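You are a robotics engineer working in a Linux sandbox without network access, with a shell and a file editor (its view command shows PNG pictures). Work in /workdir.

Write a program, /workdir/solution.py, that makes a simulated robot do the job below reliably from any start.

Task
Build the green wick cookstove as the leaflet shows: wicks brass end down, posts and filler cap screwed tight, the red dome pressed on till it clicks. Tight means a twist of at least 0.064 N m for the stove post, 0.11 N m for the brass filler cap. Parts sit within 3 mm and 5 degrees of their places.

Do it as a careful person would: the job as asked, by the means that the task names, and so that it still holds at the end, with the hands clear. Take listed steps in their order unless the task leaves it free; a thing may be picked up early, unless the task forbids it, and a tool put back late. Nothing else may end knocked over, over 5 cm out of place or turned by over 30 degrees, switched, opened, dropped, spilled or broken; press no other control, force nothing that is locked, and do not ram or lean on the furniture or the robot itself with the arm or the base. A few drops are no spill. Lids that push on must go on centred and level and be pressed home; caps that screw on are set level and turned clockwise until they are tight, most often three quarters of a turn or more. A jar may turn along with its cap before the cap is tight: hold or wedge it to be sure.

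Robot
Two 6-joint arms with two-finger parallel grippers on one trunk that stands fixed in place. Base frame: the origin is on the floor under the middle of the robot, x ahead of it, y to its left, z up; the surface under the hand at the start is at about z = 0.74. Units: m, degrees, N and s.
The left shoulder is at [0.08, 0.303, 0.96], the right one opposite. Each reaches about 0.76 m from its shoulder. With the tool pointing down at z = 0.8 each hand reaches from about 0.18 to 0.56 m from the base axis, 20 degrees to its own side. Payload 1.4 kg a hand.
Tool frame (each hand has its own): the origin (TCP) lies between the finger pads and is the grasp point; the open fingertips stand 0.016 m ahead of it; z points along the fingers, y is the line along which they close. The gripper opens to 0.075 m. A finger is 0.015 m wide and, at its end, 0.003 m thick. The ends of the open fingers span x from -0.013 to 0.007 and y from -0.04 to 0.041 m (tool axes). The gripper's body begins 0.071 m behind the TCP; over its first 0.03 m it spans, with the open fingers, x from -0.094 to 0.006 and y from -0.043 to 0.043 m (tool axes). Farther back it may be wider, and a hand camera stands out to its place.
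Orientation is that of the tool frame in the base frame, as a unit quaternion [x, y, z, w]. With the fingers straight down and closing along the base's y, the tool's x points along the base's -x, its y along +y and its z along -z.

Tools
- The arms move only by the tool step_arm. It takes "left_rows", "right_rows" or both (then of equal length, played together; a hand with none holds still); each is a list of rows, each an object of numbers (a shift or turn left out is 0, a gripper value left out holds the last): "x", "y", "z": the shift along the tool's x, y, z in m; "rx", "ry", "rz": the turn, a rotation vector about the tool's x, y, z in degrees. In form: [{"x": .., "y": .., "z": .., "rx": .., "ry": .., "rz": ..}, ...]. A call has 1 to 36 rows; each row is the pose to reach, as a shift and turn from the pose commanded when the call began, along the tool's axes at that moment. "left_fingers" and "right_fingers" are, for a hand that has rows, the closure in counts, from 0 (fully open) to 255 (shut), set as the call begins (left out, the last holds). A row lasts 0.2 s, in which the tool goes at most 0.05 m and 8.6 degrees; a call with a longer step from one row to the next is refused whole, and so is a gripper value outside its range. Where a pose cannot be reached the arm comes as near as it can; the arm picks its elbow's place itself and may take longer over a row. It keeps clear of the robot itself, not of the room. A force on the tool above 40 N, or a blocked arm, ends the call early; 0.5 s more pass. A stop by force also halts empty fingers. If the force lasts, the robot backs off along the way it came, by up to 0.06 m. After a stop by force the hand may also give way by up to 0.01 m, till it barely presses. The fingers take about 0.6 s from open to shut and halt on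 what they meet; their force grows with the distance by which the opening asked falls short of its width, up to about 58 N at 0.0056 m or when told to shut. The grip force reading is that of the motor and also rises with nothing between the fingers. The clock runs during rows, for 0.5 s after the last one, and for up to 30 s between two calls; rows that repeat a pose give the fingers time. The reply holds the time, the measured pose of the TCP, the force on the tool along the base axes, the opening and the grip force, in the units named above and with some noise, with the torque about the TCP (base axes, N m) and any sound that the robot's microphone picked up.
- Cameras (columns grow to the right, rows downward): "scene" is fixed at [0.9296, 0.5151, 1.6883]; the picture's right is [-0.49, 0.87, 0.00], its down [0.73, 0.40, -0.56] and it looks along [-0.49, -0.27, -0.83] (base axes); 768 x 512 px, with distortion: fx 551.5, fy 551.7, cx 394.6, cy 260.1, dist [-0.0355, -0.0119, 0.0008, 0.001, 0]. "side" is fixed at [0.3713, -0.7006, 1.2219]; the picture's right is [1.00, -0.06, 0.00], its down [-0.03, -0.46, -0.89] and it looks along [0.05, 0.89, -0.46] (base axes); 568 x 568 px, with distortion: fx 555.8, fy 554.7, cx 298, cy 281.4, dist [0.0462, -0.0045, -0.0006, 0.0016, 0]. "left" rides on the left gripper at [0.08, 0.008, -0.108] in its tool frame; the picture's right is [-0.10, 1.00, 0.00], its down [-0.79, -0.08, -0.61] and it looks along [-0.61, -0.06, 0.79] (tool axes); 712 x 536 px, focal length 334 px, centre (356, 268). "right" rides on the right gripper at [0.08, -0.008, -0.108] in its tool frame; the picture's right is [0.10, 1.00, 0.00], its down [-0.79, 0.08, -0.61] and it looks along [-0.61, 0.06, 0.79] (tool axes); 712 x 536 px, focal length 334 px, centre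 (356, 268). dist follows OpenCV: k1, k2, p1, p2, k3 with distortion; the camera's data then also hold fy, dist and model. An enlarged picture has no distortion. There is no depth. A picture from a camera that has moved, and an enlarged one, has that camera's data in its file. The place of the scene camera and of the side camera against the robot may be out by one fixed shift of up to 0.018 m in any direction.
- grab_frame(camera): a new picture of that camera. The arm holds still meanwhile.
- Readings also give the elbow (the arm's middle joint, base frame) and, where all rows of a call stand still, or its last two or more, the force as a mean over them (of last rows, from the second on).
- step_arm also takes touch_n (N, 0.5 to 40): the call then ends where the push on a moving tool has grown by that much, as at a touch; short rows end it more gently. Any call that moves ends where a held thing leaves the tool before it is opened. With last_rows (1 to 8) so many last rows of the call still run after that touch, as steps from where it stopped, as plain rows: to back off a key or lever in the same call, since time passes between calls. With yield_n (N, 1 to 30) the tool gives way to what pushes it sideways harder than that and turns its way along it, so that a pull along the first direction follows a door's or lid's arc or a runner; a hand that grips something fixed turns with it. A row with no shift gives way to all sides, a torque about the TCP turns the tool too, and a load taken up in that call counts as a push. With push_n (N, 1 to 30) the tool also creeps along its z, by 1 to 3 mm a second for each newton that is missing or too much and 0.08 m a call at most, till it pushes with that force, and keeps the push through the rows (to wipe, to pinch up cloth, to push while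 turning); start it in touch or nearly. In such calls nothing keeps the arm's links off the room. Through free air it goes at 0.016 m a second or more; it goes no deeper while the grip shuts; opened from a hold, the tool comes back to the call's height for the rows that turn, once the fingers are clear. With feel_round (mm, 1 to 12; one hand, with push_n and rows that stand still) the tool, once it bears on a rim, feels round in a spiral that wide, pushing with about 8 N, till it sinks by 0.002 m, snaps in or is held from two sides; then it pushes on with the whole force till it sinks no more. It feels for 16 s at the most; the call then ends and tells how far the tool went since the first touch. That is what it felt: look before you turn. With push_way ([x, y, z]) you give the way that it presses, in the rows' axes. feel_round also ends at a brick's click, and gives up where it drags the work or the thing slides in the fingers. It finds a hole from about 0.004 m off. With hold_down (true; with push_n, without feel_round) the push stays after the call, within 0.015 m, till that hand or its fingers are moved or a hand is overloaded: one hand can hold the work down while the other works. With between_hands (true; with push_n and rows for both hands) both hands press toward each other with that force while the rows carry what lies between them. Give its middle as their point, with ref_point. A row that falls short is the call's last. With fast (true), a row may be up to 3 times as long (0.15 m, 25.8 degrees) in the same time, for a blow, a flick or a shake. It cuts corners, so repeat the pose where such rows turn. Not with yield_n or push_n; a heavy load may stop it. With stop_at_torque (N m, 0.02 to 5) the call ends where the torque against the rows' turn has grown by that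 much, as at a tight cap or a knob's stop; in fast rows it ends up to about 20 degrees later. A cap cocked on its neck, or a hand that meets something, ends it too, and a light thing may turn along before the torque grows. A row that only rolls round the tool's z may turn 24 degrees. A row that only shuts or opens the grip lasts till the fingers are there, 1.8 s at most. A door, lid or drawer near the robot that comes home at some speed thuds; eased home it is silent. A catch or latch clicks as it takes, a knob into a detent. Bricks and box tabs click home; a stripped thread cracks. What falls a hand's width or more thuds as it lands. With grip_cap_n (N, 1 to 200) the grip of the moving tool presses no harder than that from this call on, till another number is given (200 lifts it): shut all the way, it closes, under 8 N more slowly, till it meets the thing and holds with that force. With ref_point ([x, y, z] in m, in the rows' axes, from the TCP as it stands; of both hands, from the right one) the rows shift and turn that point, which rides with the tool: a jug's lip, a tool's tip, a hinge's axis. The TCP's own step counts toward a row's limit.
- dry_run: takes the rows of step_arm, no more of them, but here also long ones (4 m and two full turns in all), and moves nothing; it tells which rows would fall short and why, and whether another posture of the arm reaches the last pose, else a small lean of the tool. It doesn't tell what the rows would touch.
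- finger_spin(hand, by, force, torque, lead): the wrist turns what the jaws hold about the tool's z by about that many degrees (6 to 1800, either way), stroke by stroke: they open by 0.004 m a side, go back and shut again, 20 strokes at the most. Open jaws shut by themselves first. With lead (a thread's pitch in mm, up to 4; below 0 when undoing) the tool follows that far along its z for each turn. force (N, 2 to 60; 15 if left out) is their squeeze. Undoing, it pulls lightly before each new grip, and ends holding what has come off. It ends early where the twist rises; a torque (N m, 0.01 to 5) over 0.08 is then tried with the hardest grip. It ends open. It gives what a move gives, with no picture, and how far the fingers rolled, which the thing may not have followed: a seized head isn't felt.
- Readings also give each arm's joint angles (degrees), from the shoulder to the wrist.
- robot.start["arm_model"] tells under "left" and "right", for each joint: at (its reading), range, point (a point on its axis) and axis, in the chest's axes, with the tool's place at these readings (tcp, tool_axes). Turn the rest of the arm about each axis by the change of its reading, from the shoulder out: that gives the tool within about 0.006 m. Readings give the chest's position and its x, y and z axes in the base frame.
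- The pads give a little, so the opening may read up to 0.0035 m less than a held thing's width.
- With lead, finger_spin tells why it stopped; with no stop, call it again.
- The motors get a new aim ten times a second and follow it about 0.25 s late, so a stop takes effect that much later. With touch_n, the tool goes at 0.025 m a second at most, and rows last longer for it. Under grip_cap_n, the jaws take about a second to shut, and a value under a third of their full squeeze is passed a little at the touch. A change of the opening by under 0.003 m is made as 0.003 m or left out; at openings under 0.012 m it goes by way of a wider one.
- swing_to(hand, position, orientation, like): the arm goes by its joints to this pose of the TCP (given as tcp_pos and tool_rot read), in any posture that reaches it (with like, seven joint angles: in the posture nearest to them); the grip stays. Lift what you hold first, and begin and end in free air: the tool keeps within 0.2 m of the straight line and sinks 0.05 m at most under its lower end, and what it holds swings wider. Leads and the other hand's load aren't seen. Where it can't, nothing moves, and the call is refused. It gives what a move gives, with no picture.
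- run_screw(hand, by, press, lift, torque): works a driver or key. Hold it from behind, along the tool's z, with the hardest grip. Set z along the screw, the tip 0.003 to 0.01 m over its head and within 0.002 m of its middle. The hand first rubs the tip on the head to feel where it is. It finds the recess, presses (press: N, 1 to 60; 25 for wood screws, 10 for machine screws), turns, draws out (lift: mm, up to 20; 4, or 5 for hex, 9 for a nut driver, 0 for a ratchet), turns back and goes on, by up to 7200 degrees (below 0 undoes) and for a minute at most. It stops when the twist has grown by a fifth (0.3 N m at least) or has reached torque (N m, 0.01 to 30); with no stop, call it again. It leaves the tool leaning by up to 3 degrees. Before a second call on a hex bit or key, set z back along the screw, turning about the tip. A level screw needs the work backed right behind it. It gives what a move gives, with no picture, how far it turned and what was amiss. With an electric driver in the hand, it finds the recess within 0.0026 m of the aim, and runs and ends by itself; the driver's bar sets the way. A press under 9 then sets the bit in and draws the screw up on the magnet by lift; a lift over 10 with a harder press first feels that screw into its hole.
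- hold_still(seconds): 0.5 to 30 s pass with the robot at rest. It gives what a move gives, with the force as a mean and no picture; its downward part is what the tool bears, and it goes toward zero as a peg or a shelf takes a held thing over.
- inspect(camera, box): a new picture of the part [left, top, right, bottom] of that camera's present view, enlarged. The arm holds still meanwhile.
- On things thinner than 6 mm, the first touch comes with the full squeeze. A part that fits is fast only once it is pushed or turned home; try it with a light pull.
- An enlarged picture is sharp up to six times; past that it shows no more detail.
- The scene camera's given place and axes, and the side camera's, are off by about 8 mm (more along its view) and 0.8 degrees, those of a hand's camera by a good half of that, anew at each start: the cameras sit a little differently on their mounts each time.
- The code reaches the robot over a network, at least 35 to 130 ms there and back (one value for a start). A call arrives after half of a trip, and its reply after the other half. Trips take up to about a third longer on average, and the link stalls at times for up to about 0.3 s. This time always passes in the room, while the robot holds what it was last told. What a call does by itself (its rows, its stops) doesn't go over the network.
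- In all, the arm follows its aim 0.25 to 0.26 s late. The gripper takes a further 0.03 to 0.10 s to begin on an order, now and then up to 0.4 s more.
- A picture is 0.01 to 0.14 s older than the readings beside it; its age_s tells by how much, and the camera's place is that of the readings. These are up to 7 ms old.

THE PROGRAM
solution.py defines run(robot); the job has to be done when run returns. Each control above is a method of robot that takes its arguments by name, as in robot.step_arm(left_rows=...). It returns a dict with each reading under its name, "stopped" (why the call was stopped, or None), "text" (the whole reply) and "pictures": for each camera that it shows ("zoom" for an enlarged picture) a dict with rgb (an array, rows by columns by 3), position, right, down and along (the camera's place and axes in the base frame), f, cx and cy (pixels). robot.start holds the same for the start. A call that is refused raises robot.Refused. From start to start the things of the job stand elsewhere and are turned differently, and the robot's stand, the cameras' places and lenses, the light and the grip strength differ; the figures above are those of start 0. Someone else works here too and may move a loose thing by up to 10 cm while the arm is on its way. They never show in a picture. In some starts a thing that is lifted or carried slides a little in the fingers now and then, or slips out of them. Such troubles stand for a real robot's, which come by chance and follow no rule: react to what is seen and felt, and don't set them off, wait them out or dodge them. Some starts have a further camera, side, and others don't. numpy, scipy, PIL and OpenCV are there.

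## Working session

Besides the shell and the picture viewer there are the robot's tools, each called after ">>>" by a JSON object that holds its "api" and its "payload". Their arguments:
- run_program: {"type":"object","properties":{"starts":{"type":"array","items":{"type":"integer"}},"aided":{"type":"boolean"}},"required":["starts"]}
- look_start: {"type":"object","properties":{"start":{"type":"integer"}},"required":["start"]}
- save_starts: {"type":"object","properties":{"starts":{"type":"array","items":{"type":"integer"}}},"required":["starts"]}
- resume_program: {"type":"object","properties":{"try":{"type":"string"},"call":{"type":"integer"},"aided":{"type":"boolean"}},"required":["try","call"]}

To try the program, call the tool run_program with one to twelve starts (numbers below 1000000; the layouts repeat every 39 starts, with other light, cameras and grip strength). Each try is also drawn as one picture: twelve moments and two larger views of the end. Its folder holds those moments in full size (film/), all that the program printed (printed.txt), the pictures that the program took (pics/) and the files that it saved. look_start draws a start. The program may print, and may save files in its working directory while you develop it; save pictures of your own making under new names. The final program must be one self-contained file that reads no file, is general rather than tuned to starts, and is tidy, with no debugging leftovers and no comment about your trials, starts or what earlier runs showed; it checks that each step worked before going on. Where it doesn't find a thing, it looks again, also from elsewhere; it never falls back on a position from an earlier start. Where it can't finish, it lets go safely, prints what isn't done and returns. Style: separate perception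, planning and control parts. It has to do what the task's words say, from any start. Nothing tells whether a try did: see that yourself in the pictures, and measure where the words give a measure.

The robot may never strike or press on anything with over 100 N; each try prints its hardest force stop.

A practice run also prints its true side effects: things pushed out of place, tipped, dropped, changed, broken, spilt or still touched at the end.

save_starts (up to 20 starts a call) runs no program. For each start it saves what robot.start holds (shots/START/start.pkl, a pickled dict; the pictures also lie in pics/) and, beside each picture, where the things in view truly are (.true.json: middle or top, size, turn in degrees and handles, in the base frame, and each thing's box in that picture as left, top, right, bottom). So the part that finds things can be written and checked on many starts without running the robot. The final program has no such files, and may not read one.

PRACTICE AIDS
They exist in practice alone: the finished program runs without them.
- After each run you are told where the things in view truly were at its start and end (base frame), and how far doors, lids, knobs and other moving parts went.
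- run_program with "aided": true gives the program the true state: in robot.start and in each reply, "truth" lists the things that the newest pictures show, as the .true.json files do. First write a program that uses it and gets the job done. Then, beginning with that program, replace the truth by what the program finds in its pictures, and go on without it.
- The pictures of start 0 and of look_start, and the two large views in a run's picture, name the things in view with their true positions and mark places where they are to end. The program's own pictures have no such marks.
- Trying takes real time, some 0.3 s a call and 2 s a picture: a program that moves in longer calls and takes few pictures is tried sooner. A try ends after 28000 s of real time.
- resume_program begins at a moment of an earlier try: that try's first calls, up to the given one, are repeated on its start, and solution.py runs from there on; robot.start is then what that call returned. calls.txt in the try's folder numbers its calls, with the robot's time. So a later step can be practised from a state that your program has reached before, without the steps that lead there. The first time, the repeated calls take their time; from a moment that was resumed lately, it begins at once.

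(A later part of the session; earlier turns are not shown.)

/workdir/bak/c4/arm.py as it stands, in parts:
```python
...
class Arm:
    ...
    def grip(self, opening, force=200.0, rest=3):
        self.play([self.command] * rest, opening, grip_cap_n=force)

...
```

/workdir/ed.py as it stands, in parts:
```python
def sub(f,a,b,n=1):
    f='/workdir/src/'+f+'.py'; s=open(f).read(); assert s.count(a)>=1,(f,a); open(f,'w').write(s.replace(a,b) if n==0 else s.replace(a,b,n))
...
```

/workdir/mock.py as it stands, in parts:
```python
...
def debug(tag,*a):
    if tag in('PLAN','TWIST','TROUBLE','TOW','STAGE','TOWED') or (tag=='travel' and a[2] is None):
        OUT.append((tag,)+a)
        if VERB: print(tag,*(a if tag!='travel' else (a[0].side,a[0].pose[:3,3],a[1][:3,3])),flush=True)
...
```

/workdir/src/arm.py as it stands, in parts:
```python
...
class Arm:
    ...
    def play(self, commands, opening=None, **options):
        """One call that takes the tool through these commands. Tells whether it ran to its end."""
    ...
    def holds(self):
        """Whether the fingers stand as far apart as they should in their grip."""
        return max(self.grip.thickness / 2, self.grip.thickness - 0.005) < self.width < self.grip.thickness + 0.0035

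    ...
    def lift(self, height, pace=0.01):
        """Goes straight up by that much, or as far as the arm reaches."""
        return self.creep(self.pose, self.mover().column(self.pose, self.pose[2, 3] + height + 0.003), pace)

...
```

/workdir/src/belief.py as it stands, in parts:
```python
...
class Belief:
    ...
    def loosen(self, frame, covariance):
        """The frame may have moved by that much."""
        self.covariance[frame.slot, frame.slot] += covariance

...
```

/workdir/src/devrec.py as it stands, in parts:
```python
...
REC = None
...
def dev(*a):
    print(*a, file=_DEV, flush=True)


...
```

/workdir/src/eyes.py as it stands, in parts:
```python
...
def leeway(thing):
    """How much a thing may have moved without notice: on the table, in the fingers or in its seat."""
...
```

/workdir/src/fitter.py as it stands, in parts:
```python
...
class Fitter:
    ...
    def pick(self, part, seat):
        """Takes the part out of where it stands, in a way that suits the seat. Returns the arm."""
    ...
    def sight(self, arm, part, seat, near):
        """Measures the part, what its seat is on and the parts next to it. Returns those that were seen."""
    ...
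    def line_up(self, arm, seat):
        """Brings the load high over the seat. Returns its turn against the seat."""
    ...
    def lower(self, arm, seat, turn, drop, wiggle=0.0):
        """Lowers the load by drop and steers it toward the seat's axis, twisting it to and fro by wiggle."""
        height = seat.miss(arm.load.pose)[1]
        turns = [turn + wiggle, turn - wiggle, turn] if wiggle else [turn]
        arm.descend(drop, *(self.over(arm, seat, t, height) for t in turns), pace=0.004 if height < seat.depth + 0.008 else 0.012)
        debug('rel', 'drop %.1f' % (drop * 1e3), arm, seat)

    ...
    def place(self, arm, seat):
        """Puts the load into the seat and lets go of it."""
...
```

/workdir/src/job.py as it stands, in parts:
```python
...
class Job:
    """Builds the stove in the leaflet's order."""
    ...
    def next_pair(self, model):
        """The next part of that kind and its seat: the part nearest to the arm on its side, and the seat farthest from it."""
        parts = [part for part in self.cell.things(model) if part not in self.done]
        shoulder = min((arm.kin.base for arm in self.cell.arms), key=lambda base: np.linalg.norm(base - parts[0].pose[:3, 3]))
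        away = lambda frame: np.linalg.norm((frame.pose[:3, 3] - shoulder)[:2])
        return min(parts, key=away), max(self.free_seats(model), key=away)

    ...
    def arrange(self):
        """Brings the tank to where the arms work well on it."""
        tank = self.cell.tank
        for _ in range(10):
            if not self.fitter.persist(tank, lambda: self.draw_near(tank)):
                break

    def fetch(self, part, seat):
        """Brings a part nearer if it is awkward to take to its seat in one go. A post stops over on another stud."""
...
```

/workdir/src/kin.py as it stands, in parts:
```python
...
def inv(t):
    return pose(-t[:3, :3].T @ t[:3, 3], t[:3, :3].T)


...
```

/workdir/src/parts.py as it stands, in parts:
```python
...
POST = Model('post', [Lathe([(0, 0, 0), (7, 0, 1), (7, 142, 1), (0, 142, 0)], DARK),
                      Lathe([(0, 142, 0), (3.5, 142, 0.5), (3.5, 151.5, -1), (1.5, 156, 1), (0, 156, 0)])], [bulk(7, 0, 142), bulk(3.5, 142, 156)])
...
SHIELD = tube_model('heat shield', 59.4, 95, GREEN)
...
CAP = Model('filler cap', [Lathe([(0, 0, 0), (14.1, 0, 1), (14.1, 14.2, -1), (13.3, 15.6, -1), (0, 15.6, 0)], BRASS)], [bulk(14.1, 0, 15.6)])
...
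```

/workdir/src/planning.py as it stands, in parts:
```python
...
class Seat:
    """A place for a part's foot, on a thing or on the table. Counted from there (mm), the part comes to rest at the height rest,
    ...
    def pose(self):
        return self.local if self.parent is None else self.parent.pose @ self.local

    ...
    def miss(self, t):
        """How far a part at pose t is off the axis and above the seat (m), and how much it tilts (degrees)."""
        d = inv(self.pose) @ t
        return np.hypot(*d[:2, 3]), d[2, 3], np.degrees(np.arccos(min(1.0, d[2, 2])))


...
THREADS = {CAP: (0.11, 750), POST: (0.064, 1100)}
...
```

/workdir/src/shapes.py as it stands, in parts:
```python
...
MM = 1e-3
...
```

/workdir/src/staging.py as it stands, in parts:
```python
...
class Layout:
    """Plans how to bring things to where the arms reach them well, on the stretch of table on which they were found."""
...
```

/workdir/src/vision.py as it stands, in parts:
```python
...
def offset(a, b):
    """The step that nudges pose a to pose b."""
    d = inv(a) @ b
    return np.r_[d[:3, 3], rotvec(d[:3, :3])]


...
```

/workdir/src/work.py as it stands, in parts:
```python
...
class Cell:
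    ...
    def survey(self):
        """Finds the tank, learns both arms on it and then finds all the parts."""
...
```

```bash
cd /workdir && cat src/job.py src/work.py src/eyes.py
```

```text
from fitter import *


class Job:
    """Builds the stove in the leaflet's order."""
    AWKWARD = 3.0

    def __init__(self, robot):
        self.cell = Cell(robot)
        self.fitter = Fitter(self.cell)
        self.layout, self.done = None, []

    def free_seats(self, model):
        taken = [part.seat.local for part in self.cell.things(model) if part.parent is self.cell.tank]
        return [seat for seat in seats_on(self.cell.tank, model) if not any(np.allclose(seat.local, local) for local in taken)]

    def next_pair(self, model):
        """The next part of that kind and its seat: the part nearest to the arm on its side, and the seat farthest from it."""
        parts = [part for part in self.cell.things(model) if part not in self.done]
        shoulder = min((arm.kin.base for arm in self.cell.arms), key=lambda base: np.linalg.norm(base - parts[0].pose[:3, 3]))
        away = lambda frame: np.linalg.norm((frame.pose[:3, 3] - shoulder)[:2])
        return min(parts, key=away), max(self.free_seats(model), key=away)

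    def to_do(self):
        every = [model for model, (places, _, _) in ASSEMBLY.items() for _ in places]
        return every[len(self.done):]

    def stopover(self, part, spots, onward=lambda spot: 0.0):
        """The best of the spots to set a part down at, counting the onward cost from there, or None."""
        best = np.inf, None
        for spot in spots:
            if best[0] > 1.5:
                best = min(best, (self.fitter.plan(part, spot)[0] + onward(spot), spot), key=lambda option: option[0])
        return best[1]

    def clear_away(self, part, trail):
        """Moves a small part off the tank's trail."""
        seat = seats_on(self.cell.tank, part.model)[0]
        spot = self.stopover(part, self.layout.spots(part, trail[-1] @ seat.local, seat.rise, trail))
        if spot is None:
            raise Trouble(f'there is no room for the {part.model.name}')
        debug('STAGE', part.model.name, spot.pose[:2, 3])
        self.fitter.move(part, spot)

    def draw_near(self, thing):
        """Tows the thing once, if that helps, or first clears a small part out of its way. Tells whether there was anything to do."""
        tow = self.layout.tow(thing, lambda apart: {arm.side: self.cell.reach(arm, apart) for arm in self.cell.arms})
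        if tow is not None and tow.swept:
            self.clear_away(tow.swept[0], tow.poses)
        elif tow is not None:
            debug('TOW', thing.model.name, tow.side, np.round(tow.grip.spots[0][:2]), round(np.degrees(np.arccos(-tow.hold[2, 2]))), [(t[:2, 3], round(bearing(t[:3, 0]))) for t in (tow.poses[0], tow.poses[-1])])
            self.fitter.tow(thing, tow)
        return tow is not None

    def arrange(self):
        """Brings the tank to where the arms work well on it."""
        tank = self.cell.tank
        for _ in range(10):
            if not self.fitter.persist(tank, lambda: self.draw_near(tank)):
                break

    def fetch(self, part, seat):
        """Brings a part nearer if it is awkward to take to its seat in one go. A post stops over on another stud."""
        direct = self.fitter.plan(part, seat)[0]
        for _ in range(3):
            if part.model is RING and direct > self.AWKWARD and self.fitter.persist(part, lambda: self.draw_near(part)):
                direct = self.fitter.plan(part, seat)[0]
        if direct > self.AWKWARD and part.model is not WICK:
            onward = lambda spot: self.fitter.plan(part, seat, spot)[0]
            spots = self.free_seats(POST) if part.model is POST else self.layout.spots(part, seat.pose, seat.rise)
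            spot = self.stopover(part, spots, onward)
            if spot is not None and onward(spot) < direct - 1.5:
                debug('STAGE', part.model.name, spot.pose[:2, 3])
                self.fitter.move(part, spot)

    def assemble(self):
        for model in self.to_do():
            debug('checkpoint', model.name, self)
            part, seat = self.next_pair(model)
            self.fetch(part, seat)
            self.fitter.fit(part, seat)
            self.done.append(part)
            debug('truth', model.name)

    def run(self):
        try:
            self.cell.survey()
            self.layout = Layout(self.cell.eyes.things)
            debug('checkpoint', 'arrange', self)
            self.arrange()
            self.assemble()
        except Trouble as trouble:
            print(f'Stopped because {trouble}. Not done:', ', '.join(model.name for model in self.to_do()))
        for arm in self.cell.arms:
            self.cell.park(arm)


def run(robot):
    Job(robot).run()
from eyes import *


class Cell:
    """The robot at its table: moves the arms clear of all that is known, and looks for things."""
    LOOSE = (SHIELD, RING, WICK_BLOCK, POST_BLOCK, OUTER, INNER, SPREADER, DOME, CAP)
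    LOOKOUTS = [np.array([x, y, TABLE]) for x in (0.38, 0.64) for y in (-0.35, -0.05, 0.25, 0.55)]

    def __init__(self, robot):
        self.robot, self.belief = robot, Belief()
        self.arms = [Arm(robot, side, self.belief) for side in ('left', 'right')]
        self.eyes = Eyes(robot, self.belief, self.arms)
        self.tank, self.surveyed = None, False

    def partner(self, arm):
        return self.arms[arm is self.arms[0]]

    def things(self, model):
        return [thing for thing in self.eyes.things if thing.model is model]

    def room(self, apart=(), arm=None):
        """All that stands on the table but those things, and for an arm the other arm."""
        many = [bulks_at(o.model, o.pose) for o in self.eyes.things if o not in apart and not any(o is a.load for a in self.arms)]
        many.append(TRUNK)
        if not self.surveyed:
            many.append([bulk(0, 0, 1e3 * TABLE + 170, (550, 150), half=(350, 800))])
        if arm is not None:
            other = self.partner(arm)
            balls = arm_balls(other.kin, other.pose, other.width)[::6] / MM
            many.append([bulk(r + 30, z - r - 30, 2e3, (x, y)) for x, y, z, r in balls])
        return Room(many)

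    def mover(self, arm, width=None):
        return arm.mover(width, None if arm.load is None else carry_balls(arm.load.local, skin(arm.load.model)))

    def reach(self, arm, apart):
        return Reach(arm.kin, arm.tool.lasting, self.room(apart))

    def visit(self, arm, goals, opening=None, wander=False):
        """Takes the hand to the first of the goals that there is a way to. Tells whether there was one."""
        mover, room = self.mover(arm, max(arm.width, opening or 0)), self.room(arm=arm)
        for poses in filter(None, (mover.route(room, arm.pose, goal, wander) for goal in goals)):
            arm.watching = None
            if arm.go(*poses, opening=opening):
                arm.command = blend(arm.command, arm.read, 0.2)
                return True
            debug('arm', 'STOPPED', arm, poses[-1])
            if arm.stopped:
                raise Trouble(f'the {arm.side} arm met something')
        return False

    def travel(self, arm, goals, opening=None):
        """Takes the hand to one of the goals, if need be after parking the other arm."""
        if not (self.visit(arm, goals, opening) or self.park(self.partner(arm)) and self.visit(arm, goals, opening)
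                or self.visit(arm, goals, opening, wander=True)):
            debug('travel', arm, goals[-1], None, self)
            raise Trouble(f'there is no way for the {arm.side} arm')

    def park(self, arm):
        goals = [pose([0.27, 0.56 * arm.kin.sign, z], tool_axes(45 * arm.kin.sign, 30)) for z in (1.06, 1.1)]
        return np.linalg.norm((arm.pose - goals[0])[:3, 3]) < 0.05 or self.visit(arm, goals) or self.visit(arm, goals[:1], wander=True)

    def face(self, arm, point, distance, **wish):
        """Takes the hand to where its camera shows the point."""
        return self.visit(arm, itertools.islice(self.mover(arm).vantages(self.room(arm=arm), point, distance, **wish), 6))

    def onlookers(self, arm, point):
        """The arm and, if it can be brought to watch the point from the side, its partner."""
        partner = self.partner(arm)
        if partner.watching is None or np.linalg.norm(partner.watching - point) > 0.08:
            partner.watching = point if self.face(partner, point, 0.32, lean=35) else None
        return [arm] if partner.watching is None else [arm, partner]

    def overview(self, arm, stands):
        """Pictures of the table from high up, each with the joint angles it was taken at."""
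        shots = []
        for x, y, z, heading, lean in stands:
            goal = pose([x, y * arm.kin.sign, z], tool_axes(heading * arm.kin.sign, lean))
            if self.visit(arm, [goal]) or self.park(self.partner(arm)) and self.visit(arm, [goal]):
                shots.append((self.eyes.view(arm), arm, arm.tool.q))
        return shots

    def learn_arm(self, arm):
        """Looks at the tank from several sides, which tells the errors of the arm's joints."""
        tank, seen, fingers = self.tank, 0, False
        for distance, lean, veer in ((0.26, 20, 0), (0.22, 15, 60), (0.30, 45, 15), (0.22, 15, -60), (0.34, 5, 0), (0.26, 35, -30), (0.26, 35, 30)):
            if seen < 4 and self.face(arm, apply(tank.pose, TANK.middle), distance, lean=lean, veer=veer):
                view = self.eyes.view(arm)
                fingers = fingers or self.eyes.observe_fingers(view, arm)
                if seen == 0 and arm is self.arms[0]:
                    score, t = self.eyes.appraise(view, TANK, tank.pose, spread(20, 2.5), [tank])
                    tank.correct(np.radians([0, 0, 0, 0, 0, wrap(bearing(t[:3, 0]) - bearing(tank.pose[:3, 0]))]))
                seen += self.eyes.observe([view], tank).good
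        if seen < 3:
            raise Trouble('the tank does not show clearly')

    def enrol(self, model, place):
        """Takes note of a thing on the table and of the parts that stand in it."""
        thing = self.eyes.add(model, place, STANDING)
        part, holes = STOCK.get(model, (None, ()))
        for at in holes:
            seat = Seat(thing, pose(np.r_[at, HOLE_FLOOR] * MM), depth=28, rise=52, play=0.4)
            self.eyes.add(part, seat.local, spread([0.4, 0.4, 0.2], [0.6, 0.6, 0.1]), thing).seat = seat

    def survey(self):
        """Finds the tank, learns both arms on it and then finds all the parts."""
        left, right = self.arms
        shots = self.overview(right, [(0.32, 0.14, 1.02, -10, 7), (0.38, 0.22, 1.08, -10, 26)])
        self.park(right)
        shots += self.overview(left, [(0.32, 0.48, 1.02, 10, 7), (0.40, 0.42, 1.08, 5, 26), (0.34, 0.16, 1.02, -10, 9)])
        place = self.eyes.search([view for view, _, _ in shots], TANK, covariance=spread(15, 2.5))
        if place is None:
            place = self.hunt(TANK, self.LOOKOUTS, covariance=spread(15, 2.5))
        self.tank = self.eyes.add(TANK, place, spread([25, 25, 0.5], [0.1, 0.1, 5]))
        self.learn_arm(left)
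        self.park(left)
        self.learn_arm(right)
        for view, arm, q in shots:
            view.camera = arm.kin.forward(q + arm.tool.lasting) @ arm.camera.local
        for model in self.LOOSE:
            place = self.eyes.search([view for view, _, _ in shots], model)
            if place is not None:
                self.enrol(model, place)
        for model in self.LOOSE:
            if not self.things(model):
                self.enrol(model, self.hunt(model, self.LOOKOUTS))
        self.surveyed = True

    def hunt(self, model, spots, **options):
        """Looks at one spot of the table after another till it finds such a thing. Returns its pose."""
        for spot in spots:
            for arm in sorted(self.arms, key=lambda arm: (arm.load is not None, np.linalg.norm(spot - arm.kin.base))):
                if self.face(arm, spot, 0.38, lean=20) or self.park(self.partner(arm)) and self.face(arm, spot, 0.38, lean=20):
                    place = self.eyes.search([self.eyes.view(arm)], model, spot[:2] - 0.22, spot[:2] + 0.22, **options)
                    if place is not None:
                        return place
        raise Trouble(f'the {model.name} is not to be seen')

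    def find_again(self, thing):
        """Looks for a thing that is not where it was: round that place first, then all over the table."""
        last = np.r_[thing.pose[:2, 3], TABLE]
        place = self.hunt(thing.model, [last] + sorted(self.LOOKOUTS, key=lambda spot: np.linalg.norm(spot - last)),
                          apart=[o for o in self.eyes.things if o.rides_on(thing)])
        if thing.model in STOCK and place[:3, 0] @ thing.pose[:3, 0] < 0:
            place = turned(place, 180)
        debug('FOUND AGAIN', thing.model.name, place[:2, 3] * 1e3, last[:2] * 1e3)
        self.belief.reset(thing, place, None, STANDING)
        thing.seat = None
from arm import *

ROAM = (np.array([0.15, -0.6]), np.array([0.92, 0.88]))
STANDING = spread([6, 6, 0.5], [0.1, 0.1, 3])
HELD = spread([1.0, 1.5, 1.0], [1.5, 2.5, 1.5])


def leeway(thing):
    """How much a thing may have moved without notice: on the table, in the fingers or in its seat."""
    if thing.parent is None:
        return spread([2, 2, 0.02], [0.01, 0.01, 1.2])
    if isinstance(thing.parent, Tool):
        about = carry(inv(thing.local))
        return about @ HELD @ about.T
    return spread(1, [1, 1, 0.6])


def cube(middle, half):
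    return middle + half * np.r_[np.eye(3), -np.eye(3)]


def fit_floor(t, model):
    """The error that stays in any fit: a little every way, and more along the line of sight."""
    ray = inv(t)[:3, 3]
    return spread(0.05, 0.04) + block_diag(np.outer(ray, ray) * (0.06 * MM / max(model.radius, model.height / 2)) ** 2, np.zeros((3, 3)))


class Eyes:
    """Takes pictures with the hand cameras, finds things in them and keeps the belief up to date."""

    def __init__(self, robot, belief, arms):
        self.robot, self.belief, self.arms, self.things = robot, belief, arms, []
        self.lenses = {arm: Picture(robot.start['pictures'][arm.side]) for arm in arms}

    def add(self, model, local, covariance, parent=None):
        thing = self.belief.enrol(Thing(model, local, parent), covariance)
        self.things.append(thing)
        return thing

    def view(self, arm, points=None):
        """A picture from the hand camera, enlarged round those points if they are given."""
        box, lens = None, self.lenses[arm]
        if points is not None:
            pixels = np.clip(lens.pixels(apply(inv(arm.camera.pose), points)), 0, lens.size)
            low, high = pixels.min(axis=0) - 10, pixels.max(axis=0) + 10
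            half = lens.size / 2 * max(1 / 5, *((high - low) / lens.size))
            if half[0] < 0.4 * lens.size[0]:
                middle = np.clip((low + high) / 2, half, lens.size - half)
                box = np.r_[middle - half, middle + half]
        picture = arm.picture(box)
        back = inv(arm.camera.pose)
        return View(picture, arm.camera.pose, [(hand_solids(round(a.width / MM)), back @ a.pose) for a in self.arms
                                               if a is arm or apply(back @ a.pose, (0, 0, -0.05))[2] > 0.12], arm.camera)

    def screens(self, view, model, t, apart=()):
        """The bodies that may hide a thing at pose t, in the camera's axes."""
        back = inv(view.camera)
        spot = lambda m, p: (apply(back @ p, m.middle), np.hypot(m.radius, m.height / 2))
        middle, size = spot(model, t)

        def in_line(other):
            at, reach = spot(other.model, other.pose)
            share = np.clip(at @ middle / (middle @ middle), 0, 1)
            return np.linalg.norm(at - share * middle) < reach + share * size

        return view.screens + [(o.model.solids, back @ o.pose) for o in self.things if o not in apart and in_line(o)]

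    def fit(self, view, thing, more=0.0):
        t, covariance = self.belief.relative(thing, view.frame)
        return match(view.picture, thing.model.solids, t, covariance + more + spread(0.3, 0.1), self.screens(view, thing.model, thing.pose, [thing]))

    def observe(self, views, thing, widely=False):
        """Measures the thing in pictures just taken, if need be farther round its place. Returns the best fit."""
        fits = [self.fit(view, thing) for view in views]
        best = max(fits, key=lambda fit: fit.score)
        if widely and best.score < 0.7:
            wide, view = max(((self.fit(view, thing, 16 * leeway(thing)), view) for view in views), key=lambda pair: pair[0].score)
            if wide.score > max(GOOD_FIT, best.score) + 0.1:
                debug('WIDE', thing.model.name, round(best.score, 2))
                debug('observe', thing, view, wide)
                self.belief.loosen(thing, 16 * leeway(thing))
                self.belief.sight(view.frame, thing, wide, fit_floor(wide.pose, thing.model))
                best, views = wide, [other for other in views if other is not view]
                fits = [self.fit(other, thing) for other in views]
        for view, fit in zip(views, fits):
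            debug('observe', thing, view, fit)
            if fit.good:
                self.belief.sight(view.frame, thing, fit, fit_floor(fit.pose, thing.model))
        return best

    def look(self, arms, things, points=None, widely=()):
        """Measures the things with each arm's camera, enlarging those points or else the things. Returns their best fits."""
        points = np.concatenate([outline(thing) for thing in things]) if points is None else points
        views = [self.view(arm, points) for arm in arms]
        return {thing: self.observe(views, thing, thing in widely) for thing in things}

    def observe_fingers(self, view, arm):
        """Measures where the camera sits on the hand from the outline of the wide open fingers."""
        t, covariance = self.belief.relative(arm.tool, arm.camera)
        fit = match(view.picture, finger_outlines(arm.OPEN), t, covariance + spread(0.5, 0.2))
        debug('fingers', None, view, fit)
        if fit.score > 0.7:
            self.belief.sight(arm.camera, arm.tool, fit, spread(0.4, 0.5))
        return fit.score > 0.7

    def appraise(self, view, model, t, covariance, apart=()):
        """The score and the base frame pose of the best fit near t, with the thing's turn worked out."""
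        others = self.screens(view, model, t, apart)
        fit = match(view.picture, model.body + stock_solids(model), inv(view.camera) @ t, covariance, others)
        if model.details and fit.score > 0.3:
            turns = best_turns(view.picture, model.details, fit.pose, range(0, 360 if model is TANK else 120, 3), others + [(model.body, fit.pose)])
            fit = max((match(view.picture, model.solids, fit.pose @ pose(axes=rot_z(turn)), spread(2, [0.5, 0.5, 2]), others) for turn in turns[:2]),
                      key=lambda f: f.score)
        return fit.score * min(1.0, fit.count / 14), view.camera @ fit.pose

    def search(self, views, model, low=ROAM[0], high=ROAM[1], apart=(), covariance=spread([5, 5, 3], [0.5, 0.5, 3])):
        """Where on the table the pictures show such a thing, or None. Places that other things take are passed over."""
        taken = Room(bulks_at(o.model, o.pose) for o in self.things if o not in apart)
        core = skin(model) * [0.7, 0.7, 1, 1]
        offers = sorted(((likeness, t, view) for view in views for likeness, t in propose(view, MARKS[model], low, high)
                         if likeness > 0.15 and taken.clearance(carry_balls(t, core), table=False) > 0), key=lambda offer: -offer[0])
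        rated = [(score * likeness ** 0.5, score, t) for likeness, start, view in offers[:5] for score, t in [self.appraise(view, model, start, covariance, apart)]]
        debug('search', model, offers[:5], rated)
        merit, score, t = max(rated, key=lambda r: r[0], default=(0, 0, None))
        return standing(t) if score > GOOD_FIT and merit > 0.3 else None
```

```bash
cd /workdir && cat src/parts.py src/devrec.py src/exp0.py src/exp20.py build.py ed.py; cat src/belief.py
```

```text
from shapes import *
from functools import cached_property, lru_cache

TABLE = 0.74
TUBES = [polar(36.76, 22.5 + 45 * k) for k in range(8)]
STUDS = [polar(87.9, a) for a in (-30, 90, 210)]
FINS = (30, 150, 270)
PEG, NECK, KNOB = polar(92.5, 30), polar(92.5, -90), polar(126, 135)
WICK_HOLES = [(36.0 * x, 40.0 * y) for y in (-0.5, 0.5) for x in (-1.5, -0.5, 0.5, 1.5)]
POST_HOLES = [(46.0 * x, 0.0) for x in (-1, 0, 1)]


def bulk(radius, low, high, at=(0, 0), bore=-1e3, half=(0, 0), turn=0.0):
    """An upright room-taker in mm: a rounded box, a rod or a tube."""
    return np.r_[np.array([at[0], at[1], half[0], half[1], bore, radius, low, high]) * MM, np.radians(turn)]


class Model:
    """How a thing looks and what room it takes. Its origin is the middle of its foot."""

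    def __init__(self, name, body, bulks, details=()):
        self.name, self.body, self.details, self.bulks = name, body, list(details), np.array(bulks)
        self.solids = self.body + self.details
        self.height = self.bulks[:, 7].max()
        self.radius = np.max(np.hypot(*self.bulks[:, :2].T) + np.hypot(*self.bulks[:, 2:4].T) + self.bulks[:, 5])
        self.middle = UP * self.height / 2


def tank_model():
    body = [Lathe([(0, 0, 0), (112.1, 0, -0.3), (114.1, 6.8, -0.5), (114.1, 9.4, -0.5), (112.2, 9.5, 0), (112.2, 47.6, -1),
                   (108.6, 54.7, -1), (99.4, 56.3, -1), (0, 56.3, 0)], GREEN),
            Lathe([(0, 91.4, 0), (64, 91.4, 1), (64, 100.9, 1), (60.7, 100.9, 1), (60.7, 95, 0.5), (25.8, 95, 0.3),
                   (25.8, 98.7, 0.3), (21.8, 104, 1), (0, 104, 0)]),
            Lathe([(0, 56, 0), (42, 56, 0), (42, 91.4, 0), (0, 91.4, 0)], sides=0)]
    details = [Lathe([(0, 55.3, 0), (5.85, 55.3, 1), (5.85, 63.3, -1), (4.85, 64.3, -1), (0, 64.3, 0)], WHITE, PEG),
               Lathe([(0, 55.3, 0), (10.2, 55.3, 0.5), (10.2, 66.5, -1), (9.5, 67.2, -1), (0, 67.2, 0)], BRASS, NECK),
               Spot(8.2, 67.2, (-1, 0, 1), NECK),
               Hull([rot_z(135) @ [r, *(polar(13.4, a) + (0, 74.6))] for r in (121, 130.8) for a in range(0, 360, 30)], DARK, 0.7)]
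    for at in TUBES:
        details += [Lathe([(0, 95, 0), (5.96, 95, 0.7), (5.96, 100.9, 1), (0, 100.9, 0)], BRASS, at), Spot(3.9, 100.9, DARK, at)]
    details += [Lathe([(0, 55.3, 0), (2.45, 55.3, 1), (2.45, 66, -1), (1.45, 67, -1), (0, 67, 0)], WHITE, at) for at in STUDS]
    bulks = [bulk(113, 0, 56), bulk(43, 56, 95), bulk(64, 91, 101), bulk(24, 95, 104), bulk(6, 56, 64.5, PEG), bulk(10.2, 56, 67.2, NECK),
             bulk(3, 71, 78, polar(85, 135), half=(40, 0), turn=135), bulk(5, 61, 88, KNOB, half=(0, 9), turn=135)]
    return Model('tank', body, bulks + [bulk(2.5, 56, 67, at) for at in STUDS], details)


def block_model(name, width, height, holes, bore):
    return Model(name, [box((-75, 75), (-width / 2, width / 2), (0, height), crease=1.0)] + [Spot(bore, height, ANY, at, 0.5) for at in holes],
                 [bulk(0, 0, height, half=(75, width / 2))])


def tube_model(name, radius, height, step=ANY):
    bore = radius - 0.5
    return Model(name, [Lathe([(bore, 0, 1), (radius, 0, 1), (radius, height, 1), (bore, height, 1), (bore, 0, 1)], step)],
                 [bulk(radius + 0.4, 0, height, bore=bore - 0.4)])


def ring_model():
    body = [Lathe([(67.9, 0, 0.5), (105, 0, 0.5), (105, 2.7, 1), (67.9, 2.7, 1), (67.9, 0, 0.5)], DARK)]
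    fin = [(71, 2.7), (102.5, 2.7), (102.5, 19.5), (98.4, 24.3), (40.3, 24.3), (40.3, 12.2)]
    details = [Lathe([(4.6, 0, 0), (8, 0, 0), (8, 2.7, 0), (4.6, 2.7, -1), (4.6, 0, 0)], DARK, at, 0, False) for at in STUDS]
    details += [Hull([rot_z(a) @ [r, y, z] for r, z in fin for y in (-2.3, 2.3)], DARK) for a in FINS]
    return Model('pot ring', body, [bulk(105, 0, 2.7, bore=68)] + [bulk(2.3, 3, 24.3, polar(71.4, a), half=(29, 0), turn=a) for a in FINS], details)


TANK = tank_model()
RING = ring_model()
WICK_BLOCK = block_model('wick block', 84, 35.8, WICK_HOLES, 4.45)
POST_BLOCK = block_model('post block', 62, 35, POST_HOLES, 7.8)
WICK = Model('wick', [Lathe([(0, 0, 0), (2.6, 0, -1), (3.66, 2, -1), (3.66, 39.7, 0.5), (0, 39.7, 0)], BRASS),
                      Lathe([(0, 39.7, 0), (3.9, 39.7, 0), (3.9, 67.7, -1), (3.07, 70, 1), (0, 70, 0)], WHITE)], [bulk(4, 0, 70)])
POST = Model('post', [Lathe([(0, 0, 0), (7, 0, 1), (7, 142, 1), (0, 142, 0)], DARK),
                      Lathe([(0, 142, 0), (3.5, 142, 0.5), (3.5, 151.5, -1), (1.5, 156, 1), (0, 156, 0)])], [bulk(7, 0, 142), bulk(3.5, 142, 156)])
INNER = tube_model('inner sleeve', 28.7, 65)
OUTER = tube_model('outer sleeve', 46.2, 80)
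SHIELD = tube_model('heat shield', 59.4, 95, GREEN)
SPREADER = Model('flame spreader', [Lathe([(0, 8, 0), (31, 8, 1), (31, 10.5, 1), (7, 10.5, 0.4), (7, 26, 0.7), (5, 28, 0.7), (0, 28, 0)])],
                 [bulk(31, 0, 10.5), bulk(7, 10.5, 28)])
CAP = Model('filler cap', [Lathe([(0, 0, 0), (14.1, 0, 1), (14.1, 14.2, -1), (13.3, 15.6, -1), (0, 15.6, 0)], BRASS)], [bulk(14.1, 0, 15.6)])
DOME = Model('red dome', [Lathe([(0, 0, 0), (10.5, 0, 1), (10.5, 16, 0.7), (6, 21.1, 0.7), (0, 21.1, 0)], RED)], [bulk(10.5, 0, 21.1)])
STOCK = {WICK_BLOCK: (WICK, WICK_HOLES), POST_BLOCK: (POST, POST_HOLES)}
HOLE_FLOOR = 8.0


def stock_solids(model):
    """The parts that stand in a full block."""
    part, holes = STOCK.get(model, (None, ()))
    return [solid.shifted((*at, HOLE_FLOOR)) for at in holes for solid in part.solids]


@lru_cache(maxsize=None)
def hand_solids(width):
    """Generous bodies of the gripper's parts, in the tool's axes, for an opening in whole mm."""
    solids = [box((-94, 6), (-50, 50), (-101, -66))]
    if width < 17:
        solids.append(box((-80, 8), (-width / 2 - 1, width / 2 + 1), (-66, -8)))
    knee = [(8, -1, -13), (8, 8, -13), (-28, -1, -13), (-28, 5, -13)]
    for corners in ([(8, -1, 18), (8, 3, 18), (-7, -1, 18), (-7, 3, 18)], [(8, -1, -66), (8, 34, -66), (-80, -1, -66), (-80, 20, -66)]):
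        solids += [Hull([(x, side * (y + width / 2), z) for x, y, z in corners + knee]) for side in (1, -1)]
    return solids


def finger_outlines(width):
    lines = [([(7, 1.38, 15), (7, 6.56, -13.3), (7, 15.6, -35)], (0, 1, 0)),
             ([(6, 0, 16), (-5.25, 0, 16), (-15.3, 0, 6), (-35.7, 0, -25)], (0, -1, 0)),
             ([(7, 0.2, 13.2), (7, 2, 13.2)], (0, 0, 1))]
    return [Wire([(x, side * (y + width / MM / 2), z) for x, y, z in corners], np.multiply(out, (1, side, 1)), DARK)
            for corners, out in lines for side in (1, -1)]
import pickle as _pickle, time as _time, traceback as _tb
np.set_printoptions(precision=2, suppress=True, linewidth=220)
U = np.r_[[1e3] * 3, [57.3] * 3]
REC = None
T0 = _time.time()
_DEV = open('dev.txt', 'w')


def dev(*a):
    print(*a, file=_DEV, flush=True)


class Recorder:
    """Development only: logs every call."""
    def __init__(self, robot):
        global REC
        REC = self
        self._r = robot
        self.start = robot.start
        self.Refused = robot.Refused
        self.log = []
        self.n = 0
        self.truth = robot.start.get('truth', [])

    def __getattr__(self, name):
        if name.startswith('_'): raise AttributeError(name)
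        f = getattr(self._r, name)
        def call(**kw):
            r = f(**kw)
            self.n += 1
            self.truth = r.get('truth', self.truth)
            self.log.append((name, kw, {k: v for k, v in r.items() if k != 'pictures'},
                             {c: {k: v for k, v in p.items() if k != 'rgb'} for c, p in r.get('pictures', {}).items()}))
            return r
        return call

    def note(self, tag, data):
        self.log.append(('note', tag, data, None))

    def save(self):
        with open('log.pkl', 'wb') as f:
            _pickle.dump(self.log, f)


def extra(A):
    return [l for l in A.text.split('\n') if not l.startswith(('left_', 'right_', 'chest', 'clock', 'left joints', 'right joints'))]


def debug(tag, *a):
    n = '[%d %.0f %.0f]' % (REC.n, _time.process_time(), _time.time() - T0) if REC else ''
    if tag == 'observe':
        thing, view, fit = a
        t = inv(view.camera) @ thing.pose
        dev(n, 'obs', thing.model.name, 'f%.0f' % view.picture.f, 'score %.2f n%d' % (fit.score, fit.count), offset(t, fit.pose) * U)
        if REC: REC.note('observe', dict(n=REC.n, name=thing.model.name, expect=t, fit=fit.pose, score=fit.score, camera=view.camera, screens=[s[1] for s in view.screens]))
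    elif tag == 'fingers':
        dev(n, 'fingers %.2f' % a[2].score, a[2].pose[:3, 3] * 1e3)
    elif tag == 'search':
        dev(n, 'search', a[0].name, ' | '.join('%.2f %.2f (%.0f %.0f)' % (o[0], r[1], *r[2][:2, 3] * 1e3) for o, r in zip(a[1], a[2])))
    elif tag == 'travel':
        if a[2] is None:
            dev(n, 'NO ROUTE', a[0].side, a[0].pose[:3, 3], a[1][:3, 3])
            if REC: checkpoint('noroute', (a[3], a[0], a[1]), 'nr_')
    elif tag == 'arm':
        A, t = a[1], a[2] if len(a) > 2 else None
        dev(n, a[0], 'w%.1f' % (A.width * 1e3), 'F', A.force, 'T', A.torque, '' if t is None else np.r_[A.pose[:3, 3] - t[:3, 3], rotvec(A.pose[:3, :3] @ t[:3, :3].T)] * U, A.stopped or '', extra(A) or '')
    elif tag == 'rel':
        A, seat = a[1], a[2]; p = A.load.pose
        dev(n, a[0], 'miss', np.r_[p[:3, 3] - seat.pose[:3, 3], p[:2, 2]] * U[:5], 'F', A.force, 'w%.1f' % (A.width * 1e3), (A.stopped or '')[:60], extra(A) or '')
    elif tag == 'checkpoint':
        if REC: checkpoint(a[0], a[1])
    elif tag == 'truth':
        if REC and REC.truth: dev(n, 'truth', [(t['name'], t['centre'], t['yaw'], t['tilt']) for t in REC.truth if 'tank' in t['name'] or a[0].split()[-1] in t['name'] and t['centre'][2] > 0.79 and a[0] != 'wick'])
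    else:
        dev(n, tag, *a)


def checkpoint(name, state, stem='ck_'):
    """Development only: saves the program's state, to resume from this call."""
    class P(_pickle.Pickler):
        def persistent_id(self, o):
            if o is REC: return 'robot'
            if isinstance(o, Model): return 'model:' + o.name
            if isinstance(o, Grip): return 'grip:' + next(m.name for m, g in GRIPS.items() if g is o)
            if isinstance(o, type) and globals().get(o.__name__) is o and o.__module__ == Cell.__module__: return 'class:' + o.__name__
    with open(stem + '%d.pkl' % REC.n, 'wb') as f: P(f).dump((REC.n, state))
    dev('CHECKPOINT', name, REC.n)


def restore(path):
    models = {m.name: m for m in globals().values() if isinstance(m, Model)}
    class Un(_pickle.Unpickler):
        def persistent_load(self, k):
            return REC if k == 'robot' else models[k[6:]] if k[:6] == 'model:' else GRIPS[models[k[5:]]] if k[:5] == 'grip:' else globals()[k[6:]]
    n, state = Un(open(path, 'rb')).load()
    if REC: REC.n = n
    return state
def run(robot):
    robot = Recorder(robot)
    try:
        test(robot)
    except Exception:
        _tb.print_exc(file=__import__('sys').stdout)
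    finally:
        robot.save()


def test(robot):
    Job(robot).run()
def test(robot):
    global ASSEMBLY_ALL
    job = Job(robot)
    job.to_do = None
    del job.to_do
    Job.to_do = lambda self: [POST, POST, POST, SHIELD, RING][len(self.done):]
    Fitter.tighten = lambda *a: None
    ASSEMBLY[RING] = ([(0, 0)], 199.9, ASSEMBLY[RING][2])
    job.run()
import sys,re,os
CORE=[n for n in 'head kin shapes parts vision belief finding room planning staging arm eyes work fitter job'.split() if os.path.exists(f'src/{n}.py')]
def build(extra=(),core=CORE):
    imports=[]; body=[]; head=''
    for n in list(core)+list(extra):
        s=open(f'src/{n}.py').read()
        if n=='head': head=s; continue
        keep=[]
        for l in s.split('\n'):
            if re.match(r'from \w+ import \*',l): continue
            if re.match(r'(import |from \S+ import )',l):
                if l not in imports: imports.append(l)
                continue
            keep.append(l)
        body.append('\n'.join(keep).strip('\n'))
    imports.sort(key=lambda l:(l.startswith('from'),l))
    return head+'\n'.join(imports)+'\n\n\n'+'\n\n\n'.join(body)+'\n'
if __name__=='__main__':
    open('solution.py','w').write(build(sys.argv[1:])); os.system('python -m py_compile solution.py && wc -l solution.py')
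def sub(f,a,b,n=1):
    f='/workdir/src/'+f+'.py'; s=open(f).read(); assert s.count(a)>=1,(f,a); open(f,'w').write(s.replace(a,b) if n==0 else s.replace(a,b,n))
def swap(f,start,end,new):
    """replaces from the line starting with `start` up to (not including) the one starting with `end`"""
    f='/workdir/src/'+f+'.py'; s=open(f).read(); i=s.index(start); j=len(s) if end is None else s.index(end,i+len(start)); open(f,'w').write(s[:i]+new+s[j:])
from vision import *
from scipy.linalg import block_diag


class Frame:
    """A pose that rides on a parent frame, or stands in the base frame."""

    def __init__(self, local, parent=None):
        self.local, self.parent, self.slot = local, parent, None

    @property
    def pose(self):
        return self.local if self.parent is None else self.parent.pose @ self.local

    def twists(self, size):
        """How the frame moves in the base frame with each of the unknowns."""
        twists = np.zeros((6, size)) if self.parent is None else self.parent.twists(size)
        twists[:, self.slot] += carry(self.pose)
        return twists

    def correct(self, step):
        self.local = nudge(self.local, step)


class Thing(Frame):
    def __init__(self, model, local, parent=None):
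        super().__init__(local, parent)
        self.model, self.seat = model, None

    def rides_on(self, other):
        return self is other or isinstance(self.parent, Thing) and self.parent.rides_on(other)


class Tool:
    """An arm's tool frame. The joints read wrong by a lasting error and by one that changes as they turn (degrees)."""
    LASTING = np.array([0.6, 0.6, 0.6, 2.5, 2.5, 2.5])
    PASSING = np.array([0.1, 0.17, 0.2, 0.3, 0.22, 0.22])
    MEMORY = np.array([0.5, 25.0, 30.0, 30.0, 10.0, 10.0])

    def __init__(self, kin, q):
        self.kin, self.q, self.lasting, self.passing, self.slot = kin, q, np.zeros(6), np.zeros(6), None

    @property
    def error(self):
        return self.lasting + self.passing

    @property
    def pose(self):
        return self.kin.forward(self.q + self.error)

    def twists(self, size):
        points, axes, _ = self.kin.frames(self.q + self.error)
        twists = np.zeros((6, size))
        twists[:, self.slot] = np.tile(np.radians(np.c_[np.cross(points, axes), axes].T), 2)
        return twists

    def correct(self, step):
        self.lasting, self.passing = self.lasting + step[:6], self.passing + step[6:]


class Belief:
    """A Kalman filter over the arms' errors, the cameras' mounts and the poses of all things, standing or held."""

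    def __init__(self):
        self.frames, self.covariance = [], np.zeros((0, 0))

    def enrol(self, frame, covariance):
        size = len(self.covariance)
        frame.slot = slice(size, size + len(covariance))
        self.frames.append(frame)
        self.covariance = block_diag(self.covariance, covariance)
        return frame

    def rates(self, frame, against):
        """How the frame's pose against another frame (None: the base) changes with the unknowns, in its own axes."""
        size = len(self.covariance)
        return carry(inv(frame.pose)) @ (frame.twists(size) - (0 if against is None else against.twists(size)))

    def relative(self, frame, against):
        """The frame's pose in the axes of another, and its covariance."""
        rates = self.rates(frame, against)
        return inv(against.pose) @ frame.pose, rates @ self.covariance @ rates.T

    def sight(self, camera, frame, fit, floor):
        """Takes in a picture's fit, trusting it no further than the covariance floor."""
        temper = np.linalg.inv(np.eye(6) + fit.information @ floor)
        information, pull = temper @ fit.information, temper @ fit.pull
        total = np.zeros(len(self.covariance))
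        for _ in range(3):
            rates = self.rates(frame, camera)
            miss = offset(fit.pose, inv(camera.pose) @ frame.pose) - rates @ total
            gain = self.covariance @ rates.T @ np.linalg.inv(np.eye(6) + information @ rates @ self.covariance @ rates.T)
            step = gain @ (pull - information @ miss) - total
            total += step
            for f in self.frames:
                f.correct(step[f.slot])
        self.covariance -= gain @ information @ rates @ self.covariance
        self.covariance = (self.covariance + self.covariance.T) / 2

    def moved(self, tool, q):
        """The arm's joints have turned to these readings."""
        kept = np.exp(-np.abs(q - tool.q) / tool.MEMORY)
        slot = slice(tool.slot.start + 6, tool.slot.stop)
        self.covariance[slot] *= kept[:, None]
        self.covariance[:, slot] *= kept
        self.covariance[slot, slot] += np.diag(tool.PASSING ** 2 * (1 - kept ** 2))
        tool.q, tool.passing = q, tool.passing * kept

    def loosen(self, frame, covariance):
        """The frame may have moved by that much."""
        self.covariance[frame.slot, frame.slot] += covariance

    def attach(self, frame, parent):
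        """The frame stays where it is and rides on that parent from now on."""
        rates = self.rates(frame, parent)
        self.covariance[frame.slot] = rates @ self.covariance
        self.covariance[:, frame.slot] = self.covariance @ rates.T
        frame.local, frame.parent = frame.pose if parent is None else inv(parent.pose) @ frame.pose, parent

    def reset(self, frame, local, parent, covariance):
        """Forgets all that was known of the frame."""
        self.covariance[frame.slot] = 0
        self.covariance[:, frame.slot] = 0
        self.loosen(frame, covariance)
        frame.local, frame.parent = local, parent
```

```bash
cd /workdir && cp -r src bak/src_0530 && cat > src/exp21.py <<'EOF'
def test(robot):
    job = Job(robot)
    cell, fit = job.cell, job.fitter
    cell.survey()
    job.layout = Layout(cell.eyes.things)
    job.arrange()
    debug('checkpoint', 'arranged', job)
    for model, offs in ((POST, [(2.5, 0), (0, 2.5), (-2, -2), (3.5, -1)]), (CAP, [(2.5, 0), (-2, 2)]), (SHIELD, [(2.5, 0), (0, 2.5), (-2.5, 0), (0, -2.5)])):
        try:
            part, seat = job.next_pair(model)
            job.fetch(part, seat)
            arm = fit.pick(part, seat)
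            turn = fit.line_up(arm, seat)
            for off in offs:
                wrong = Seat(seat.parent, inv(seat.parent.pose) @ pose(np.r_[off, 0] * MM) @ seat.pose, *(np.array([seat.rest, seat.depth, seat.rise, seat.play]) / MM))
                near = seat.depth + 0.007
                dev('--- offset', model.name, off)
                for height in np.r_[np.arange(near + 0.005, seat.miss(part.pose)[1] - 0.004, 0.03)[::-1], near]:
                    fit.lower(arm, wrong, turn, max(MM, seat.miss(part.pose)[1] - height))
                fit.belief.loosen(part, leeway(part) / 9)
                fit.sight(arm, part, seat, near=True)
                fit.lower(arm, wrong, turn, seat.miss(part.pose)[1] - seat.depth - 0.002)
                debug('rel', 'before', arm, seat)
                t0 = REC.log[-1][2]['clock']
                arm.play([arm.command] * 3, push_n=4, feel_round=5, push_way=[float(v) for v in -arm.pose[2, :3]])
                dev('felt for', REC.log[-1][2]['clock'] - t0, 'cmd-read', offset(arm.read, arm.command) * U)
                debug('rel', 'after', arm, seat)
                arm.command = arm.read
                arm.play([arm.command] * 3)
                debug('rel', 'still', arm, seat)
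                fit.belief.loosen(part, leeway(part)); fit.belief.loosen(seat.parent, leeway(seat.parent))
                fit.sight(arm, part, seat, near=True)
                debug('rel', 'seen', arm, seat)
                debug('truth', model.name)
                if model in THREADS: fit.lower(arm, seat, turn + 20, 0)
                arm.lift(near + 0.022 - seat.miss(part.pose)[1], 0.005)
                debug('rel', 'lifted', arm, seat)
            fit.place(arm, seat)
            job.done.append(part)
        except Trouble as t:
            dev('TROUBLE', t)
            break
EOF
python - <<'EOF'
from ed import *
sub('arm','return max(self.grip.thickness / 2, self.grip.thickness - 0.005) < self.width','return max(0.0004, self.grip.thickness - 0.005) < self.width')
EOF
grep -h "w0\.\|w-0" runs/*/dev.txt | head; grep -n "grip_width\|Grip(" src/planning.py | head -3; python build.py devrec exp0 exp21; ls runs | tail -4
```

```text
28:GRIPS = {DOME: Grip([(0, 0, 11.5, 0)], 21, 34, 58, TIP),
29:         CAP: Grip([(0, 0, 11.5, 0)], 28.2, 37, 30, TIP),
30:         WICK: Grip([(0, 0, 62, 0)], 7.8, 20, 15, PAD),
2287 solution.py
026_start30
026_start33
027_start0
027_start21
```

>>> {"api": "run_program", "payload": {"starts": [1,2], "aided": true}}

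```text
start 1: the program ran to its end; ended at 523 s after 288 calls; force stops 0; side effects: none; picture: runs/028_start1/film.png
truly, at the start (base frame, m): green stove tank middle [0.482, -0.035, 0.792], turned -89.0 degrees; stove wick middle [0.306, 0.279, 0.783], turned -82.0 degrees; stove wick middle [0.311, 0.243, 0.783], turned -82.0 degrees; stove wick middle [0.316, 0.207, 0.783], turned -82.0 degrees; stove wick middle [0.321, 0.172, 0.783], turned -82.0 degrees; stove wick middle [0.346, 0.284, 0.783], turned -82.0 degrees; stove wick middle [0.351, 0.248, 0.783], turned -82.0 degrees; stove wick middle [0.356, 0.213, 0.783], turned -82.0 degrees; stove wick middle [0.361, 0.177, 0.783], turned -82.0 degrees; inner burner sleeve middle [0.427, 0.46, 0.772], turned -147.0 degrees; outer burner sleeve middle [0.612, 0.464, 0.78], turned -171.0 degrees; green heat shield middle [0.58, 0.194, 0.787], turned 83.0 degrees; flame spreader middle [0.445, 0.146, 0.754], turned 0.0 degrees; black pot ring middle [0.595, -0.308, 0.752], turned -77.0 degrees; stove post middle [0.365, -0.216, 0.826], turned -106.0 degrees; stove post middle [0.352, -0.259, 0.826], turned -106.0 degrees
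truly, at the end (base frame, m): green stove tank middle [0.428, -0.023, 0.792], turned -102.0 degrees; stove wick middle [0.306, 0.279, 0.783], turned -82.0 degrees; stove wick middle [0.311, 0.243, 0.783], turned -82.0 degrees; stove wick middle [0.316, 0.207, 0.783], turned -82.0 degrees; stove wick middle [0.321, 0.172, 0.783], turned -82.0 degrees; stove wick middle [0.346, 0.284, 0.783], turned -82.0 degrees; stove wick middle [0.351, 0.248, 0.783], turned -82.0 degrees; stove wick middle [0.356, 0.213, 0.783], turned -82.0 degrees; stove wick middle [0.361, 0.177, 0.783], turned -82.0 degrees; inner burner sleeve middle [0.427, 0.46, 0.772], turned -147.0 degrees; outer burner sleeve middle [0.612, 0.464, 0.78], turned -171.0 degrees; green heat shield middle [0.429, -0.024, 0.882], turned 41.0 degrees; flame spreader middle [0.445, 0.146, 0.754], turned 0.0 degrees; black pot ring middle [0.595, -0.308, 0.752], turned -77.0 degrees; stove post middle [0.365, -0.216, 0.826], turned -106.0 degrees; stove post middle [0.352, -0.259, 0.826], turned -106.0 degrees

start 2: the program ran to its end; ended at 276 s after 164 calls; force stops 0; side effects: ks post3 is still touched; picture: runs/028_start2/film.png
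truly, at the start (base frame, m): green stove tank middle [0.595, 0.074, 0.792], turned -92.0 degrees; stove wick middle [0.409, 0.368, 0.783], turned -80.0 degrees; stove wick middle [0.415, 0.332, 0.783], turned -80.0 degrees; stove wick middle [0.422, 0.297, 0.783], turned -80.0 degrees; stove wick middle [0.428, 0.262, 0.783], turned -80.0 degrees; stove wick middle [0.448, 0.375, 0.783], turned -80.0 degrees; stove wick middle [0.455, 0.339, 0.783], turned -80.0 degrees; stove wick middle [0.461, 0.304, 0.783], turned -80.0 degrees; stove wick middle [0.468, 0.269, 0.783], turned -80.0 degrees; inner burner sleeve middle [0.639, 0.573, 0.772], turned 28.0 degrees; outer burner sleeve middle [0.607, 0.44, 0.78], turned -173.0 degrees; green heat shield middle [0.698, 0.299, 0.787], turned -79.0 degrees; flame spreader middle [0.482, 0.502, 0.754], turned -3.0 degrees; black pot ring middle [0.67, -0.257, 0.752], turned 63.0 degrees; stove post middle [0.415, -0.101, 0.826], turned -90.0 degrees; stove post middle [0.414, -0.146, 0.826], turned -90.0 degrees
truly, at the end (base frame, m): green stove tank middle [0.456, 0.043, 0.792], turned -74.0 degrees; stove wick middle [0.409, 0.368, 0.783], turned -80.0 degrees; stove wick middle [0.415, 0.332, 0.783], turned -80.0 degrees; stove wick middle [0.422, 0.297, 0.783], turned -80.0 degrees; stove wick middle [0.428, 0.262, 0.783], turned -80.0 degrees; stove wick middle [0.448, 0.375, 0.783], turned -80.0 degrees; stove wick middle [0.455, 0.339, 0.783], turned -80.0 degrees; stove wick middle [0.461, 0.304, 0.783], turned -80.0 degrees; stove wick middle [0.468, 0.269, 0.783], turned -80.0 degrees; inner burner sleeve middle [0.639, 0.573, 0.772], turned 28.0 degrees; outer burner sleeve middle [0.607, 0.44,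 0.78], turned -173.0 degrees; green heat shield middle [0.698, 0.299, 0.787], turned -79.0 degrees; flame spreader middle [0.482, 0.502, 0.754], turned -3.0 degrees; black pot ring middle [0.67, -0.257, 0.752], turned 63.0 degrees; stove post middle [0.415, -0.101, 0.826], turned -90.0 degrees; stove post middle [0.414, -0.146, 0.826], turned -90.0 degrees
```

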